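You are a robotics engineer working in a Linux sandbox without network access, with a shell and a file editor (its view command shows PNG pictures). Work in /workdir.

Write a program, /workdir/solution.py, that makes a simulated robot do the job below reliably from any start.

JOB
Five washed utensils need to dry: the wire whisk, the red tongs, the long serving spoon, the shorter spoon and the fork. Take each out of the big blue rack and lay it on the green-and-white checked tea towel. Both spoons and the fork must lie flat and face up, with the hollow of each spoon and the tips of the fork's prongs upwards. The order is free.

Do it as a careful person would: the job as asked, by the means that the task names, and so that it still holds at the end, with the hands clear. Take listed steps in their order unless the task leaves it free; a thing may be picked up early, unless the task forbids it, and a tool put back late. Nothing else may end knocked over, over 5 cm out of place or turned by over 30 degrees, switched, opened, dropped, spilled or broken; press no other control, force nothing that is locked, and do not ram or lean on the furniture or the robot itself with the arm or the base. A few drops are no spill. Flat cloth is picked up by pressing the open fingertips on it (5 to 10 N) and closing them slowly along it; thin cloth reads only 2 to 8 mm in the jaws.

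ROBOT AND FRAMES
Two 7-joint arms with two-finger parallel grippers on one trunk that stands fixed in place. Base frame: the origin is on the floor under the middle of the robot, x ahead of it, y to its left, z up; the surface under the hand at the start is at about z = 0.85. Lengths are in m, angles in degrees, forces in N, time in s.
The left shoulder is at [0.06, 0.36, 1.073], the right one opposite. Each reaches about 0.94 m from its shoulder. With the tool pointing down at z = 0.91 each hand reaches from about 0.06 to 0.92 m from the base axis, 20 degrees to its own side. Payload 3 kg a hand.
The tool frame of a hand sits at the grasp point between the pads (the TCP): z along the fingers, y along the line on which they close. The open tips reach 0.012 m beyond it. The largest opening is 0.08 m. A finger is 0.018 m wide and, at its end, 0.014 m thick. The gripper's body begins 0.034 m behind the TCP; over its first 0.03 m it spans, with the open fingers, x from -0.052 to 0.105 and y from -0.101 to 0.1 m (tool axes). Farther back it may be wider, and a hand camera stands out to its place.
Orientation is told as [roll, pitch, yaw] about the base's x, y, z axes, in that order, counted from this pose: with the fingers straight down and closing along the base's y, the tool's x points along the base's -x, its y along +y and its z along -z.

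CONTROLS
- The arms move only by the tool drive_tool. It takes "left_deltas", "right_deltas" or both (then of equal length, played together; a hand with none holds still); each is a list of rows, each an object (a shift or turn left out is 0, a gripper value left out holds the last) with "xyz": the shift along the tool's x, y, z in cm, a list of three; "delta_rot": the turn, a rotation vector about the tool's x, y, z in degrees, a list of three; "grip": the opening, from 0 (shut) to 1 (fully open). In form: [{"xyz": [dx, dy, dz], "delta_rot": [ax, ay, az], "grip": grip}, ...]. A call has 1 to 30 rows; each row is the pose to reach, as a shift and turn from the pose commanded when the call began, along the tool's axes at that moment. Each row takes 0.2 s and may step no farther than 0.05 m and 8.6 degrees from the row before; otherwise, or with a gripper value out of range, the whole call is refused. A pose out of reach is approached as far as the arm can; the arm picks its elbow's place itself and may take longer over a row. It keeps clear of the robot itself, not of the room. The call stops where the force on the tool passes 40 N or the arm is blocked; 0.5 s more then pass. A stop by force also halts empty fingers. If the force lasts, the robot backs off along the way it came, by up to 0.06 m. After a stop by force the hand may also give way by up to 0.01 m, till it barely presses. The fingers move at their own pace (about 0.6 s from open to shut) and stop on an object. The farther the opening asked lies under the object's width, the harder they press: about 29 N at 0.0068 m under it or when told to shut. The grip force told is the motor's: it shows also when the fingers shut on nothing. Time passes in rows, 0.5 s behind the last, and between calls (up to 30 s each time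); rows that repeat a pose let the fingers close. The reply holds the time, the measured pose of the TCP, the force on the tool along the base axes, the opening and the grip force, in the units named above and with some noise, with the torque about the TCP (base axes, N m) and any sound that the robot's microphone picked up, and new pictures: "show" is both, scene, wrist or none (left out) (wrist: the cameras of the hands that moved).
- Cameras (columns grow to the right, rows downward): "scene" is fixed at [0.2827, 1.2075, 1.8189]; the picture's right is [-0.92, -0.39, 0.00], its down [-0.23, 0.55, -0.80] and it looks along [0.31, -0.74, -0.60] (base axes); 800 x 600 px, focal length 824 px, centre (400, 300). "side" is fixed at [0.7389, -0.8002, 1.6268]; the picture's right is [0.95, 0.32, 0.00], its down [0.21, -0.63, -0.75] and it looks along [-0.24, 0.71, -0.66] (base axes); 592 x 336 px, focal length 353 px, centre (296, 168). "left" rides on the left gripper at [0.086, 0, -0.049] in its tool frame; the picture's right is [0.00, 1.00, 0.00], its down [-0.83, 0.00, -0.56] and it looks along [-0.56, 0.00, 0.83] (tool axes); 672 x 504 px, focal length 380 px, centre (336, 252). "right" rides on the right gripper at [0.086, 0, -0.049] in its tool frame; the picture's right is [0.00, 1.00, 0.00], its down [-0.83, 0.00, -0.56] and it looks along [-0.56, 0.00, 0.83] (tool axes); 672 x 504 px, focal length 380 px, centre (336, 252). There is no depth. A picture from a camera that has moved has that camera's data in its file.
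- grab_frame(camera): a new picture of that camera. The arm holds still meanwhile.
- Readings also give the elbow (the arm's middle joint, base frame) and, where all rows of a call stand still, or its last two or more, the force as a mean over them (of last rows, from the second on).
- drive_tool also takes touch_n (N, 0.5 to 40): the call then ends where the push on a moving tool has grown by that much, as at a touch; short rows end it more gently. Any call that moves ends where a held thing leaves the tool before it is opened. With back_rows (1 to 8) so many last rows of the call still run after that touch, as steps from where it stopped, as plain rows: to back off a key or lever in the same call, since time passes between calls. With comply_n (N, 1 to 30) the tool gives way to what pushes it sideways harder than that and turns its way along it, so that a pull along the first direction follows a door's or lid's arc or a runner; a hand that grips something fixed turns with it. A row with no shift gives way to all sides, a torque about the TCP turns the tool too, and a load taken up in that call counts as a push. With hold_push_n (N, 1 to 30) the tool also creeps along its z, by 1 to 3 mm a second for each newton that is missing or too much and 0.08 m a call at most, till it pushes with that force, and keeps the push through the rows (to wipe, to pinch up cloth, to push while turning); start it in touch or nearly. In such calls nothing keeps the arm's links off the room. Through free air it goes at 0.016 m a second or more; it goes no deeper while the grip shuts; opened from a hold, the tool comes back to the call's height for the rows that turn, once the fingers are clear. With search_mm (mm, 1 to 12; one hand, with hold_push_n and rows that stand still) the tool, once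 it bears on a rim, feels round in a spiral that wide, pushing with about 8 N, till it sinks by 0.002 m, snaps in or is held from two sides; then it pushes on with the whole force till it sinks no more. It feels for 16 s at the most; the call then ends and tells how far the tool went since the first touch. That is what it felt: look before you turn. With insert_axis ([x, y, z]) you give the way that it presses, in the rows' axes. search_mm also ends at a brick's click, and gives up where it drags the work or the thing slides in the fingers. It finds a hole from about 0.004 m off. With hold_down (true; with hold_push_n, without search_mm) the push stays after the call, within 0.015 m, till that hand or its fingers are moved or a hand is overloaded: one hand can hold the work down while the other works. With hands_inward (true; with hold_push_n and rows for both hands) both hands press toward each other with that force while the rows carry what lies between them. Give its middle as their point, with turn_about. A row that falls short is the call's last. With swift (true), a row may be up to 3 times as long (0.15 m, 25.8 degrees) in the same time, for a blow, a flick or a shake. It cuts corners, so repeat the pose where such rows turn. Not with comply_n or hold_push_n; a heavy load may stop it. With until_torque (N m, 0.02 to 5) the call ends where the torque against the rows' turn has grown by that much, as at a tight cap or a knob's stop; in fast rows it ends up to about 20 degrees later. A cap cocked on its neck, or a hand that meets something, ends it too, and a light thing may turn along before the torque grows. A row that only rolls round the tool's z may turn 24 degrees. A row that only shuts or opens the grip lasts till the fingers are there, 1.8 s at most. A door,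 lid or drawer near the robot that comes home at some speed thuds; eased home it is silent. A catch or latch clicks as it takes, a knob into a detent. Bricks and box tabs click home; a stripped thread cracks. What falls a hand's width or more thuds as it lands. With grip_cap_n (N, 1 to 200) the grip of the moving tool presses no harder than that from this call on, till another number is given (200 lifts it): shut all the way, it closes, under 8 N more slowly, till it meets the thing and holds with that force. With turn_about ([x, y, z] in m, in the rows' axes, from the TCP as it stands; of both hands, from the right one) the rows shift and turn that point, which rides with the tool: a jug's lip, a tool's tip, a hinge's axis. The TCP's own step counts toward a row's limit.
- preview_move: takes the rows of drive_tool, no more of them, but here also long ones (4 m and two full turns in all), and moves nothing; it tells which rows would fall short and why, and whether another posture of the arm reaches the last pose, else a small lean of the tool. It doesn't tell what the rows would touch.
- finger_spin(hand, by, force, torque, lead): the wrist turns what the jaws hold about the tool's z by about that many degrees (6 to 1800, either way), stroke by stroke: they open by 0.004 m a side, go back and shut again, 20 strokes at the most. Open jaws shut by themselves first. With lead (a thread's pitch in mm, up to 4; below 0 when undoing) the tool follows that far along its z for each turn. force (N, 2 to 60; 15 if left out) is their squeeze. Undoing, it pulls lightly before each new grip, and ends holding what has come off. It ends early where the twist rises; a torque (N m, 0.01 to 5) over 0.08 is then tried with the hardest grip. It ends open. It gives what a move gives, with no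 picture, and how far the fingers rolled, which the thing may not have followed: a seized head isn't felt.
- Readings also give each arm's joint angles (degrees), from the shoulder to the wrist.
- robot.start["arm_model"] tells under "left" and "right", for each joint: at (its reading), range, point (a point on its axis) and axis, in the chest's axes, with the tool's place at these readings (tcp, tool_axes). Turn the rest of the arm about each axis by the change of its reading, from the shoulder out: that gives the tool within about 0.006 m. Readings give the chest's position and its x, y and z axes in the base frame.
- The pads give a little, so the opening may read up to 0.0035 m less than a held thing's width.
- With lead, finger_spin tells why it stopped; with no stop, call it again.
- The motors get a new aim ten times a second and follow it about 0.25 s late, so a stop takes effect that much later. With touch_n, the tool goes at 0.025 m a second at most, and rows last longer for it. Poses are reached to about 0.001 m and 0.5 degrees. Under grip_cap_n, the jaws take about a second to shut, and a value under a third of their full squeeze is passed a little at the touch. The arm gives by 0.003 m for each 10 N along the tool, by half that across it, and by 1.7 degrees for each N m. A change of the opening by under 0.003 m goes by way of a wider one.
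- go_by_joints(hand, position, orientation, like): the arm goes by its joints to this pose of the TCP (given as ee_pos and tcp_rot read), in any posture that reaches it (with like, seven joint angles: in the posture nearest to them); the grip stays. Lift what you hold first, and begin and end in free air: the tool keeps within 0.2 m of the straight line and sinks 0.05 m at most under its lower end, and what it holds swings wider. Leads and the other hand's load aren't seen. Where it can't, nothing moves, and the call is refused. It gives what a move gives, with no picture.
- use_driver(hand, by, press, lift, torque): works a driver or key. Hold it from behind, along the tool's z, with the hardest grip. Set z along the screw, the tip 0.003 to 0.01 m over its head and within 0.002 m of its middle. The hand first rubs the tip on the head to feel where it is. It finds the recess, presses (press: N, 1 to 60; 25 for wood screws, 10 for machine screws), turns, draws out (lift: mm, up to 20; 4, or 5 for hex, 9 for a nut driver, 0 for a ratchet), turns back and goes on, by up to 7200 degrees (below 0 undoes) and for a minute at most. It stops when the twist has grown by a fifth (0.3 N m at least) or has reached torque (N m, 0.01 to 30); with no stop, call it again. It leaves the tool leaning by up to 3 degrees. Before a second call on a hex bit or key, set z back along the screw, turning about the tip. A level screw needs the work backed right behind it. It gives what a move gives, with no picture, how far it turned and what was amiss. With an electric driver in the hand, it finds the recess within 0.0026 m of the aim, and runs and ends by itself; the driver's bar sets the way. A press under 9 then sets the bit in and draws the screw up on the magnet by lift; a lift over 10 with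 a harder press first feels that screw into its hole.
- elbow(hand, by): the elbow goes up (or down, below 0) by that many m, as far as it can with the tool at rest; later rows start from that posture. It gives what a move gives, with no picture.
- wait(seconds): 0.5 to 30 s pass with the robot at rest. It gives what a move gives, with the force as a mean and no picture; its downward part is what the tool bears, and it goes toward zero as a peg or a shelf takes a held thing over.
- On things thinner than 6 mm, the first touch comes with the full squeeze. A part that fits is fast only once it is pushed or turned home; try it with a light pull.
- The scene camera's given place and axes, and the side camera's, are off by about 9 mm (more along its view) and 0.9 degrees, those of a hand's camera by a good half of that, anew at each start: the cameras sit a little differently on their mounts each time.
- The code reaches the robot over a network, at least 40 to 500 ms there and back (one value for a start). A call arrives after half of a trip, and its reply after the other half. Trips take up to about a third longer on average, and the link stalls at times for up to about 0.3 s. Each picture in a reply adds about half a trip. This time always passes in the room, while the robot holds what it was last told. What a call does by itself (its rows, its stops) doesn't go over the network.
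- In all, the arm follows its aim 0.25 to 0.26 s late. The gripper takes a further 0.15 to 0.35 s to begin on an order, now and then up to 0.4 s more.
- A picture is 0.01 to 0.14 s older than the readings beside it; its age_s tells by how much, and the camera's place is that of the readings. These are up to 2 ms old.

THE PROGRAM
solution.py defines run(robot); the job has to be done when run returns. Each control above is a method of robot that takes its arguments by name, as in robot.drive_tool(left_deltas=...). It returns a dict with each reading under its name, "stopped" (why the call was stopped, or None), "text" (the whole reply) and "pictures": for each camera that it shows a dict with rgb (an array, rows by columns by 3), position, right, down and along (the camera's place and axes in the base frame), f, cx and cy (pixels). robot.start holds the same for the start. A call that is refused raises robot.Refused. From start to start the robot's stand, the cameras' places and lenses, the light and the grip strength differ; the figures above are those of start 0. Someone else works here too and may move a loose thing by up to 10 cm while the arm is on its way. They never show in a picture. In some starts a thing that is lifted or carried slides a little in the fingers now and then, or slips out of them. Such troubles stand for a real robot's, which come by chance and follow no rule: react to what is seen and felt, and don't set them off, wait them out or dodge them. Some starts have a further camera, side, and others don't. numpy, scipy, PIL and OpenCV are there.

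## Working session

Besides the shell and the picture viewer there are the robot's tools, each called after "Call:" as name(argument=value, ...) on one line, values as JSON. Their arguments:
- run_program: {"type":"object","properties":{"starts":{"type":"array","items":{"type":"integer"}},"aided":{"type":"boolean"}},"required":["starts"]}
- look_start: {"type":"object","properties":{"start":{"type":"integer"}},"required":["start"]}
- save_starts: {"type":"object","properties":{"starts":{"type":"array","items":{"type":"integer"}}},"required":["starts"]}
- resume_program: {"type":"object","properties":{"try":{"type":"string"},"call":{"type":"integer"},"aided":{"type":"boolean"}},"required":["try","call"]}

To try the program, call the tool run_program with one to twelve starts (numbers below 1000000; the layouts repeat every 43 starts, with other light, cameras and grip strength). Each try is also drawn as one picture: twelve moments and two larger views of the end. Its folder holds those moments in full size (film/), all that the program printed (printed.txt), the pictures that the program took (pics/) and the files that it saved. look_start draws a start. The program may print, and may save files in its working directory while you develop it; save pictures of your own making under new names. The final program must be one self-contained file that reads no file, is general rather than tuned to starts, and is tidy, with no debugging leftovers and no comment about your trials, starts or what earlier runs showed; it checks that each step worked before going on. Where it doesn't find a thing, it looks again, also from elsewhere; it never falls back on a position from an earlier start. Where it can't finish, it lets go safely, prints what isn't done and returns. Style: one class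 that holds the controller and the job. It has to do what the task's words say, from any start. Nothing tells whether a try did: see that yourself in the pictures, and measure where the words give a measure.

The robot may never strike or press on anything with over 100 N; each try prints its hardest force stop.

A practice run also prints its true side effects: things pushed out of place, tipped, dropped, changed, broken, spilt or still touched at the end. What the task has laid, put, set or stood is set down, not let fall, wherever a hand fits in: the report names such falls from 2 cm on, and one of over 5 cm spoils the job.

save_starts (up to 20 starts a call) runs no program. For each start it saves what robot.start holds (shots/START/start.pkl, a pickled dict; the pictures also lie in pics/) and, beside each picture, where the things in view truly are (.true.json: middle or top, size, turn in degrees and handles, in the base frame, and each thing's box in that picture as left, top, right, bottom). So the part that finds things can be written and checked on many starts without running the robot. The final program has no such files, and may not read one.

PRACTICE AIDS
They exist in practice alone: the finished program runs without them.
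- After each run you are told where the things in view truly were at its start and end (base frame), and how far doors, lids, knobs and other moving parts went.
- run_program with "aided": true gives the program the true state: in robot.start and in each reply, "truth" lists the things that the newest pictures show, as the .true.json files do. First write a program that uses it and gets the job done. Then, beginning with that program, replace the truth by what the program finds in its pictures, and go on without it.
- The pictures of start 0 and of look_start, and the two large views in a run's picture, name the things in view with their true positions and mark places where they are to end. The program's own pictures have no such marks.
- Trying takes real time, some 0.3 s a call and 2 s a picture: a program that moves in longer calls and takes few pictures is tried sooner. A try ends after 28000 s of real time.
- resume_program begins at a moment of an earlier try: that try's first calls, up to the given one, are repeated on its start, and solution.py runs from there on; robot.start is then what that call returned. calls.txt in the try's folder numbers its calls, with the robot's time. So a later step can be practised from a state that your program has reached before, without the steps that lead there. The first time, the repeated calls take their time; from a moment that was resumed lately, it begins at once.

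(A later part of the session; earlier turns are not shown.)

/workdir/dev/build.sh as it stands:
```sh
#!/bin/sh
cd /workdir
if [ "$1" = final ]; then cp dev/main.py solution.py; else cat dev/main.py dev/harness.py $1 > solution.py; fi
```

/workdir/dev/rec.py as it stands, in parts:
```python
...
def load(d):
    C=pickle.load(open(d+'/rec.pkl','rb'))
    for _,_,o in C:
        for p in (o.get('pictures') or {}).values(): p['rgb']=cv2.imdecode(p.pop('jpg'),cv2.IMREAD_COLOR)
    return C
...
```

Call:
resume_program(try="040_start112", call=260, aided=true)

```text
start 112: the program ran to its end; ended at 509 s after 6 calls; force stops 0; side effects: none; picture: runs/050_start112/film.png
truly, at the start (base frame, m): whisk middle [0.58, -0.48, 0.89], turned -90.0 degrees; checked tea towel middle [0.424, 0.0, 0.858]; tongs middle [0.525, -0.475, 0.878], turned -90.0 degrees; serving spoon middle [0.44, -0.48, 0.874], turned -90.0 degrees; spoon middle [0.37, -0.48, 0.872], turned -90.0 degrees; fork middle [0.3, -0.48, 0.874], turned -90.0 degrees; blue cup rack middle [0.44, -0.5, 0.901], turned -90.0 degrees; wine glass middle [0.79, -0.21, 0.952], turned -90.0 degrees; tumbler middle [0.74, 0.05, 0.896], turned -90.0 degrees; espresso cup middle [0.73, -0.1, 0.878], turned -110.0 degrees; side plate middle [0.86, -0.06, 1.52], turned -113.0 degrees; side plate middle [0.86, -0.06, 1.526], turned -69.0 degrees; side plate middle [0.86, -0.06, 1.532], turned -88.0 degrees; side plate middle [0.86, -0.06, 1.539], turned -115.0 degrees; used side plate middle [0.81, -0.35, 0.86], turned -90.0 degrees; spray bottle trigger middle [0.92, -0.534, 1.075], turned to -0.0 degrees (shut 0.0, open 20.0)
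truly, at the end (base frame, m): whisk middle [0.441, -0.147, 0.877], turned -173.0 degrees; checked tea towel middle [0.424, -0.003, 0.855]; tongs middle [0.411, 0.023, 0.867], turned 11.0 degrees; serving spoon middle [0.433, -0.095, 0.862], turned 7.0 degrees; spoon middle [0.376, 0.114, 0.86], turned -174.0 degrees; fork middle [0.371, 0.158, 0.863], turned -173.0 degrees; tea-stained mug middle [0.512, 0.56, 0.897], turned 85.0 degrees
truly, parts that move: spray bottle trigger turns from 0 (shut) to 20 (open) degrees: -0 at the start, -0 to -0 on the way, -0 at the end; middle bench drawer slides from 0 (shut) to 400 (open) mm: 0 at the start, 0 to 0 on the way, 0 at the end; right bench drawer slides from 0 (shut) to 400 (open) mm: 0 at the start, 0 to 0 on the way, 0 at the end; left bench drawer slides from 0 (shut) to 400 (open) mm: 0 at the start, 0 to 0 on the way, 0 at the end
{'fork': (3, 0.863), 'serving spoon': (5, 0.862), 'spoon': (3, 0.86)}
```

Call:
resume_program(try="040_start114", call=223, aided=true)

```text
start 114: the program ran to its end; ended at 508 s after 6 calls; force stops 0; side effects: none; picture: runs/051_start114/film.png
truly, at the start (base frame, m): whisk middle [0.63, -0.43, 0.89], turned -90.0 degrees; checked tea towel middle [0.474, 0.05, 0.858]; tongs middle [0.575, -0.425, 0.878], turned -90.0 degrees; serving spoon middle [0.49, -0.43, 0.874], turned -90.0 degrees; spoon middle [0.42, -0.43, 0.872], turned -90.0 degrees; fork middle [0.35, -0.43, 0.874], turned -90.0 degrees; blue cup rack middle [0.49, -0.45, 0.901], turned -90.0 degrees; tumbler middle [0.79, 0.1, 0.896], turned -90.0 degrees; mug middle [0.83, 0.252, 0.897], turned -90.0 degrees; milk pan middle [0.63, 0.49, 0.899], turned 90.0 degrees
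truly, at the end (base frame, m): whisk middle [0.49, -0.092, 0.877], turned -174.0 degrees; checked tea towel middle [0.473, 0.049, 0.855]; tongs middle [0.461, 0.076, 0.868], turned 9.0 degrees; serving spoon middle [0.474, -0.039, 0.862], turned 7.0 degrees; spoon middle [0.425, 0.165, 0.86], turned -174.0 degrees; fork middle [0.416, 0.2, 0.863], turned 6.0 degrees; tea-stained mug middle [0.562, 0.61, 0.897], turned 85.0 degrees
truly, parts that move: middle bench drawer slides from 0 (shut) to 400 (open) mm: 0 at the start, 0 to 0 on the way, 0 at the end; right bench drawer slides from 0 (shut) to 400 (open) mm: 0 at the start, 0 to 0 on the way, 0 at the end; left bench drawer slides from 0 (shut) to 400 (open) mm: 0 at the start, 0 to 0 on the way, 0 at the end
{'fork': (4, 0.863), 'serving spoon': (1, 0.862), 'spoon': (2, 0.86)}
```

Call:
resume_program(try="039_start105", call=260, aided=true)

```text
start 105: the program ran to its end; ended at 570 s after 6 calls; force stops 0; side effects: none; picture: runs/052_start105/film.png
truly, at the start (base frame, m): whisk middle [0.63, -0.48, 0.89], turned -90.0 degrees; checked tea towel middle [0.474, 0.0, 0.858]; tongs middle [0.575, -0.475, 0.878], turned -90.0 degrees; serving spoon middle [0.49, -0.48, 0.874], turned -90.0 degrees; spoon middle [0.42, -0.48, 0.872], turned -90.0 degrees; fork middle [0.35, -0.48, 0.874], turned -90.0 degrees; blue cup rack middle [0.49, -0.5, 0.901], turned -90.0 degrees; tumbler middle [0.79, 0.05, 0.896], turned -90.0 degrees; mug middle [0.83, 0.202, 0.897], turned -90.0 degrees; milk pan middle [0.63, 0.44, 0.899], turned 90.0 degrees
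truly, at the end (base frame, m): whisk middle [0.477, -0.144, 0.875], turned -179.0 degrees; checked tea towel middle [0.475, -0.002, 0.855]; tongs middle [0.459, 0.015, 0.868], turned 9.0 degrees; serving spoon middle [0.469, -0.086, 0.863], turned 5.0 degrees; spoon middle [0.425, 0.112, 0.86], turned -175.0 degrees; fork middle [0.465, 0.151, 0.863], turned 5.0 degrees; tea-stained mug middle [0.562, 0.56, 0.897], turned 85.0 degrees
truly, parts that move: middle bench drawer slides from 0 (shut) to 400 (open) mm: 0 at the start, 0 to 0 on the way, 0 at the end; right bench drawer slides from 0 (shut) to 400 (open) mm: 0 at the start, 0 to 0 on the way, 0 at the end; left bench drawer slides from 0 (shut) to 400 (open) mm: 0 at the start, 0 to 0 on the way, 0 at the end
{'fork': (2, 0.863), 'serving spoon': (4, 0.863), 'spoon': (5, 0.86)}
```

```bash
cd /workdir; sh dev/build.sh final; cmp solution.py dev/final_v13.py && cmp solution.py runs/040_start115/solution.py && cmp solution.py runs/039_start104/solution.py && echo "final restored"
python3 - <<'E'
import glob,json,cv2,numpy as np
rows=[]
for d in sorted(glob.glob('runs/039_*')+glob.glob('runs/040_*')):
    fs=sorted(glob.glob(d+'/pics/*_right.json'),key=lambda f:int(f.split('/')[-1].split('_')[0]))[7:]
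    calls=[l.split()[0] for l in open(d+'/calls.txt') if 'grab_frame' in l][6:]
    out=[]; prev=None; tiles=[]
    for f,c in zip(fs,calls):
        j=json.load(open(f)); p=j['position']; ry=-0.05 if d[-3:] in('104','107') else -0.2
        k='c' if p[2]<1.04 and j['along'][2]<-0.93 else ('R' if p[1]<ry else 'T') if p[2]>1.29 else 'g' if 1.17<p[2]<1.2 and abs(j['along'][2])>0.97 else '.'
        gap=int(c)-prev if prev else 0; prev=int(c)
        out.append((f'+{gap}' if gap>6 else '')+k)
        if k=='R':
            im=cv2.imread(f[:-4]+'png')[20:400,130:550]; im=cv2.resize(im,(300,271),interpolation=cv2.INTER_AREA); cv2.putText(im,d[-3:]+':'+c,(2,16),0,0.6,(0,255,255),2); tiles.append(im)
    print(d[-3:],''.join(out))
    if len(tiles)>1 and d[-3:]!='115': rows+=tiles
while len(rows)%6: rows.append(rows[0]*0)
cv2.imwrite('dev/v.png',np.vstack([np.hstack(rows[i:i+6]) for i in range(0,len(rows),6)]))
E
```

```text
final restored
104 .Rc+27gc+28gc+30gc+27gc+20.Rg..c+13.Rg..c+16.Rg..c+28gT.g+10.+10.g..+11g..
105 .Rc+27gc+28gc+30gc+27gc+13.R+9g..c+28gT.g..g..g..
106 .Rc.Rc+27gc+33gc+28gc+28g+11.Rc+16.Rg..c+27gT.g..g+9..g..
107 .Rc+28gc+28gc+30gc+27gc+28gT.g.+10.g..+12g..+12g..g..
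108 .Rc+27gc.Rc+28gc+30gc+13.Rg..c+27gc+28gT.g..g..g..
109 .Rc+28gc+28gc+30gc+27gc+34gT.g..g..g..
110 .Rc+13.Rg..c+27gc+15.Rg..c+28gc+30gc+27gc+13.R+9g..c+16.Rg..c+23.Rg..c+27gT.g..g..g..
111 .Rc+28gc+28gc+30gc+27gc+28gT.g..g..g..
112 .Rc+28gc+28gc+30gc+27gc+28gT.g..g..+12g..+12g..g..
113 .Rc+28gc+28gc+30gc+27gc+15.Rg..+11.Rg..c+28gT.g..g..g..
114 .Rc+27gc+28gc+30gc+27gc+28gT.g..g..g..
115 .Rc.Rc+27gc+31gc+31.RT.g..cc+8c+7.RT.g......RT....g..c+27g+12.Rc+28gT.g..g..+11g..g..
```

View /workdir/dev/v.png

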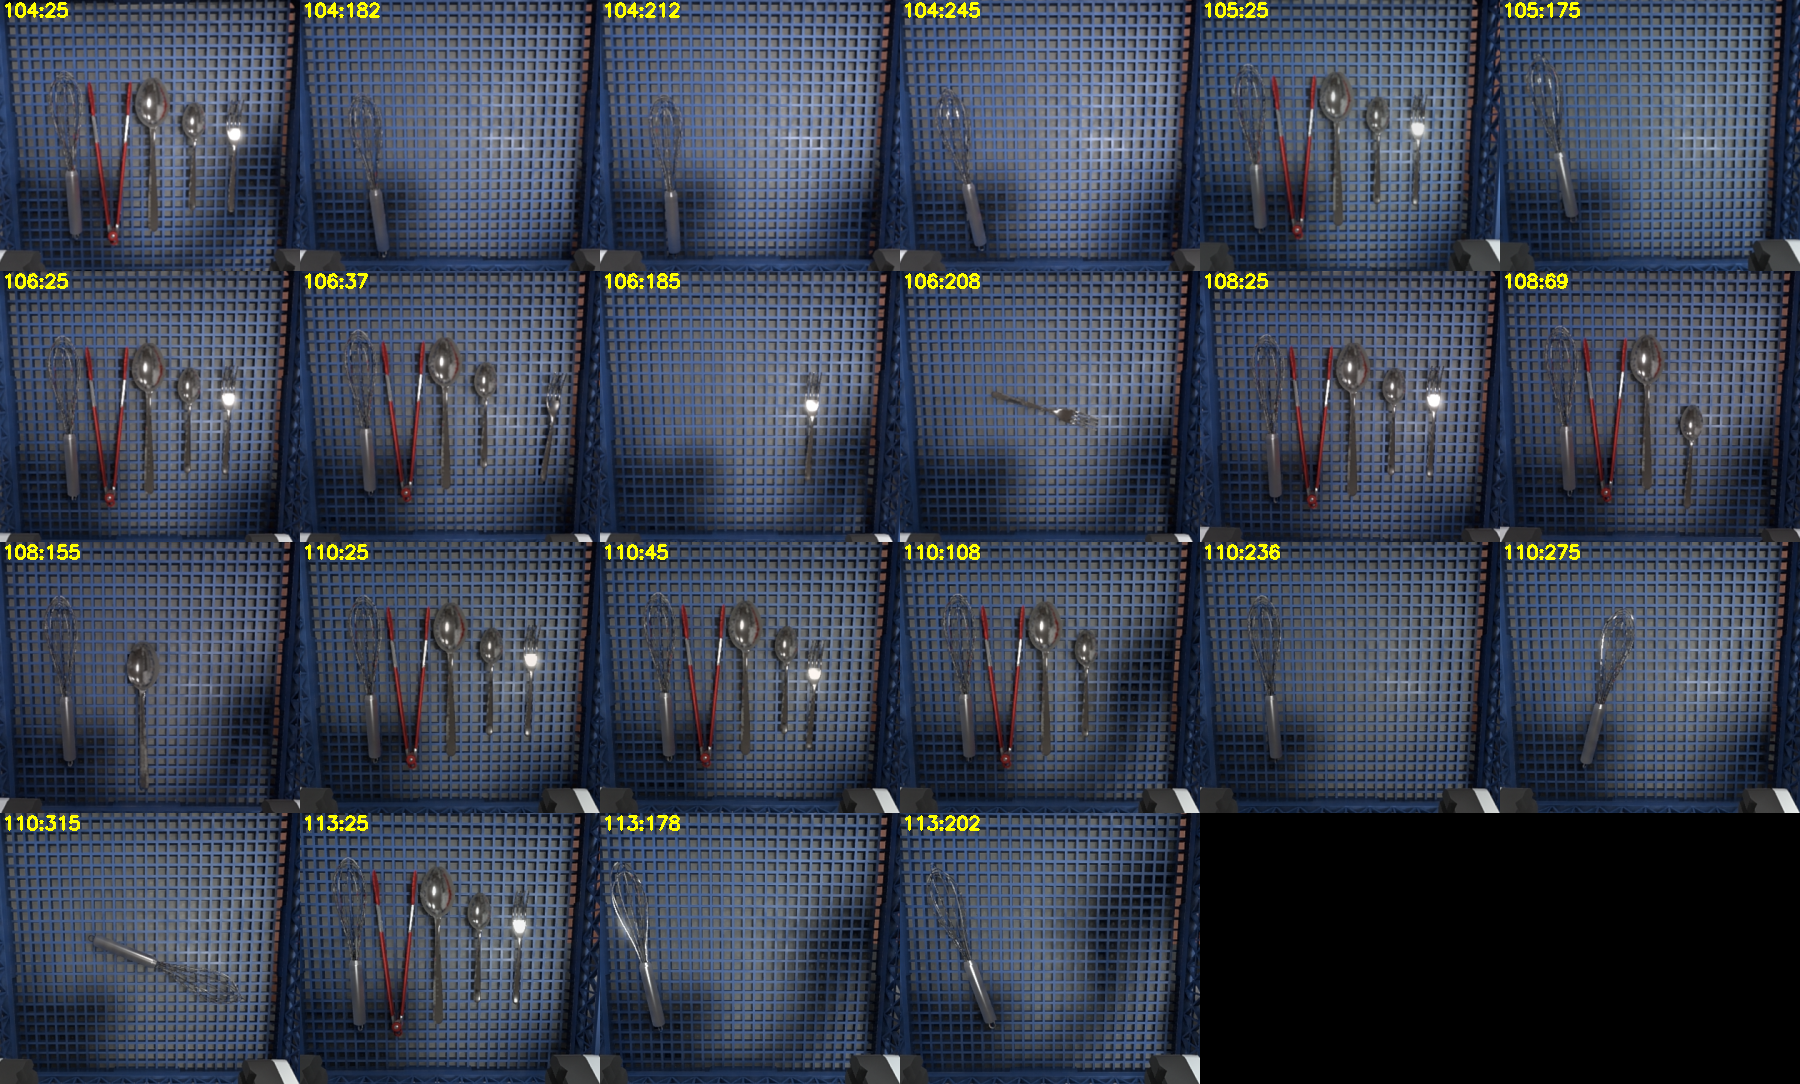

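```bash
cd /workdir && cmp solution.py dev/final_v13.py && echo "identical to tested version" && python3 -m py_compile solution.py && echo "compiles" && wc -l solution.py && grep -nE "^class |^def |^import |^from " solution.py; echo "--- file access / truth use:"; grep -nE "open\(|truth|pickle|np\.load|imread|imwrite|\.save\(" solution.py || echo none
```

```text
identical to tested version
compiles
1418 solution.py
2:import contextlib
3:import functools
4:import itertools
6:import cv2
7:import numpy as np
8:from scipy.optimize import least_squares
9:from scipy.spatial.transform import Rotation
89:def rotation(angles):
94:def heading(yaw):
99:def wrap(angle, low=-180.0, period=360.0):
103:def azimuth(hand, position):
107:def wrist_yaw(hand, position, yaw):
112:def stretch(hand, position, angles):
119:def in_reach(hand, position, angles):
127:def viewing_pose(target, eye, yaw):
137:def remount(view, mount):
143:def project(view, points):
148:def sample(view, image, points):
154:def hide(view, points):
159:def halved(view):
164:def plane(centre, yaw, half_size, cell):
170:def make_view(picture):
180:def tint(colour, channel):
185:def largest_patch(mask, gap):
193:def texture(view, points):
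201:def fit_mount(views, centre):
237:def outline(views, grid, channel):
250:def relief(views, centre, yaw, half_size):
269:def cloth_change(views, point):
277:def within(rectangle, points):
283:def wall(rack, outward):
290:def walls(rack):
294:def focus(view, rack, target):
310:def sections(name):
319:def half_width(name, along):
324:def frame(pose):
328:def spine(name, pose):
333:def skin(name, pose):
339:def distance_to(name, pose, points):
346:def handle_at(name, pose, along):
352:def overlap(name, pose, other, other_pose, margin=0.003):
357:def is_same(name, pose, other, other_pose):
364:def lies_under(name, pose, other, other_pose):
371:def doubt(name, pose, rack):
376:def shoved(name, pose, along, shift):
383:def tilt(pose):
387:def is_face_down(name, pose):
391:def resting_poses(name, pose, ground):
405:def propped(name, rough, ground, eye):
412:def features(view, name):
426:def unbroken(alike, window):
432:def agreement(view, image, shape, poses, band):
456:def refine(views, name, pose, spread):
474:def best_fit(views, name, rough, ground):
485:def stencils(name, cell):
496:def peaks(view, name, region):
521:def is_near(name, pose, other_pose):
525:def distinct(name, poses, count=None):
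536:def cheapest(costs, clash):
546:def assign(options):
561:def clearance(position, angles, opening, obstacles):
571:def tip_depth(pitch):
576:def grip_place(name, pose):
580:def grip_slides(name, pose, ground):
589:def hand_pose(pose, along, facing, pitch=LEAN):
595:def reachable(position, angles):
599:def strain(position, angles):
605:def finger_pose(edge, yaw, pitch):
611:def release_opening(name):
615:class DryingJob:
1417:def run(robot):
--- file access / truth use:
none
```

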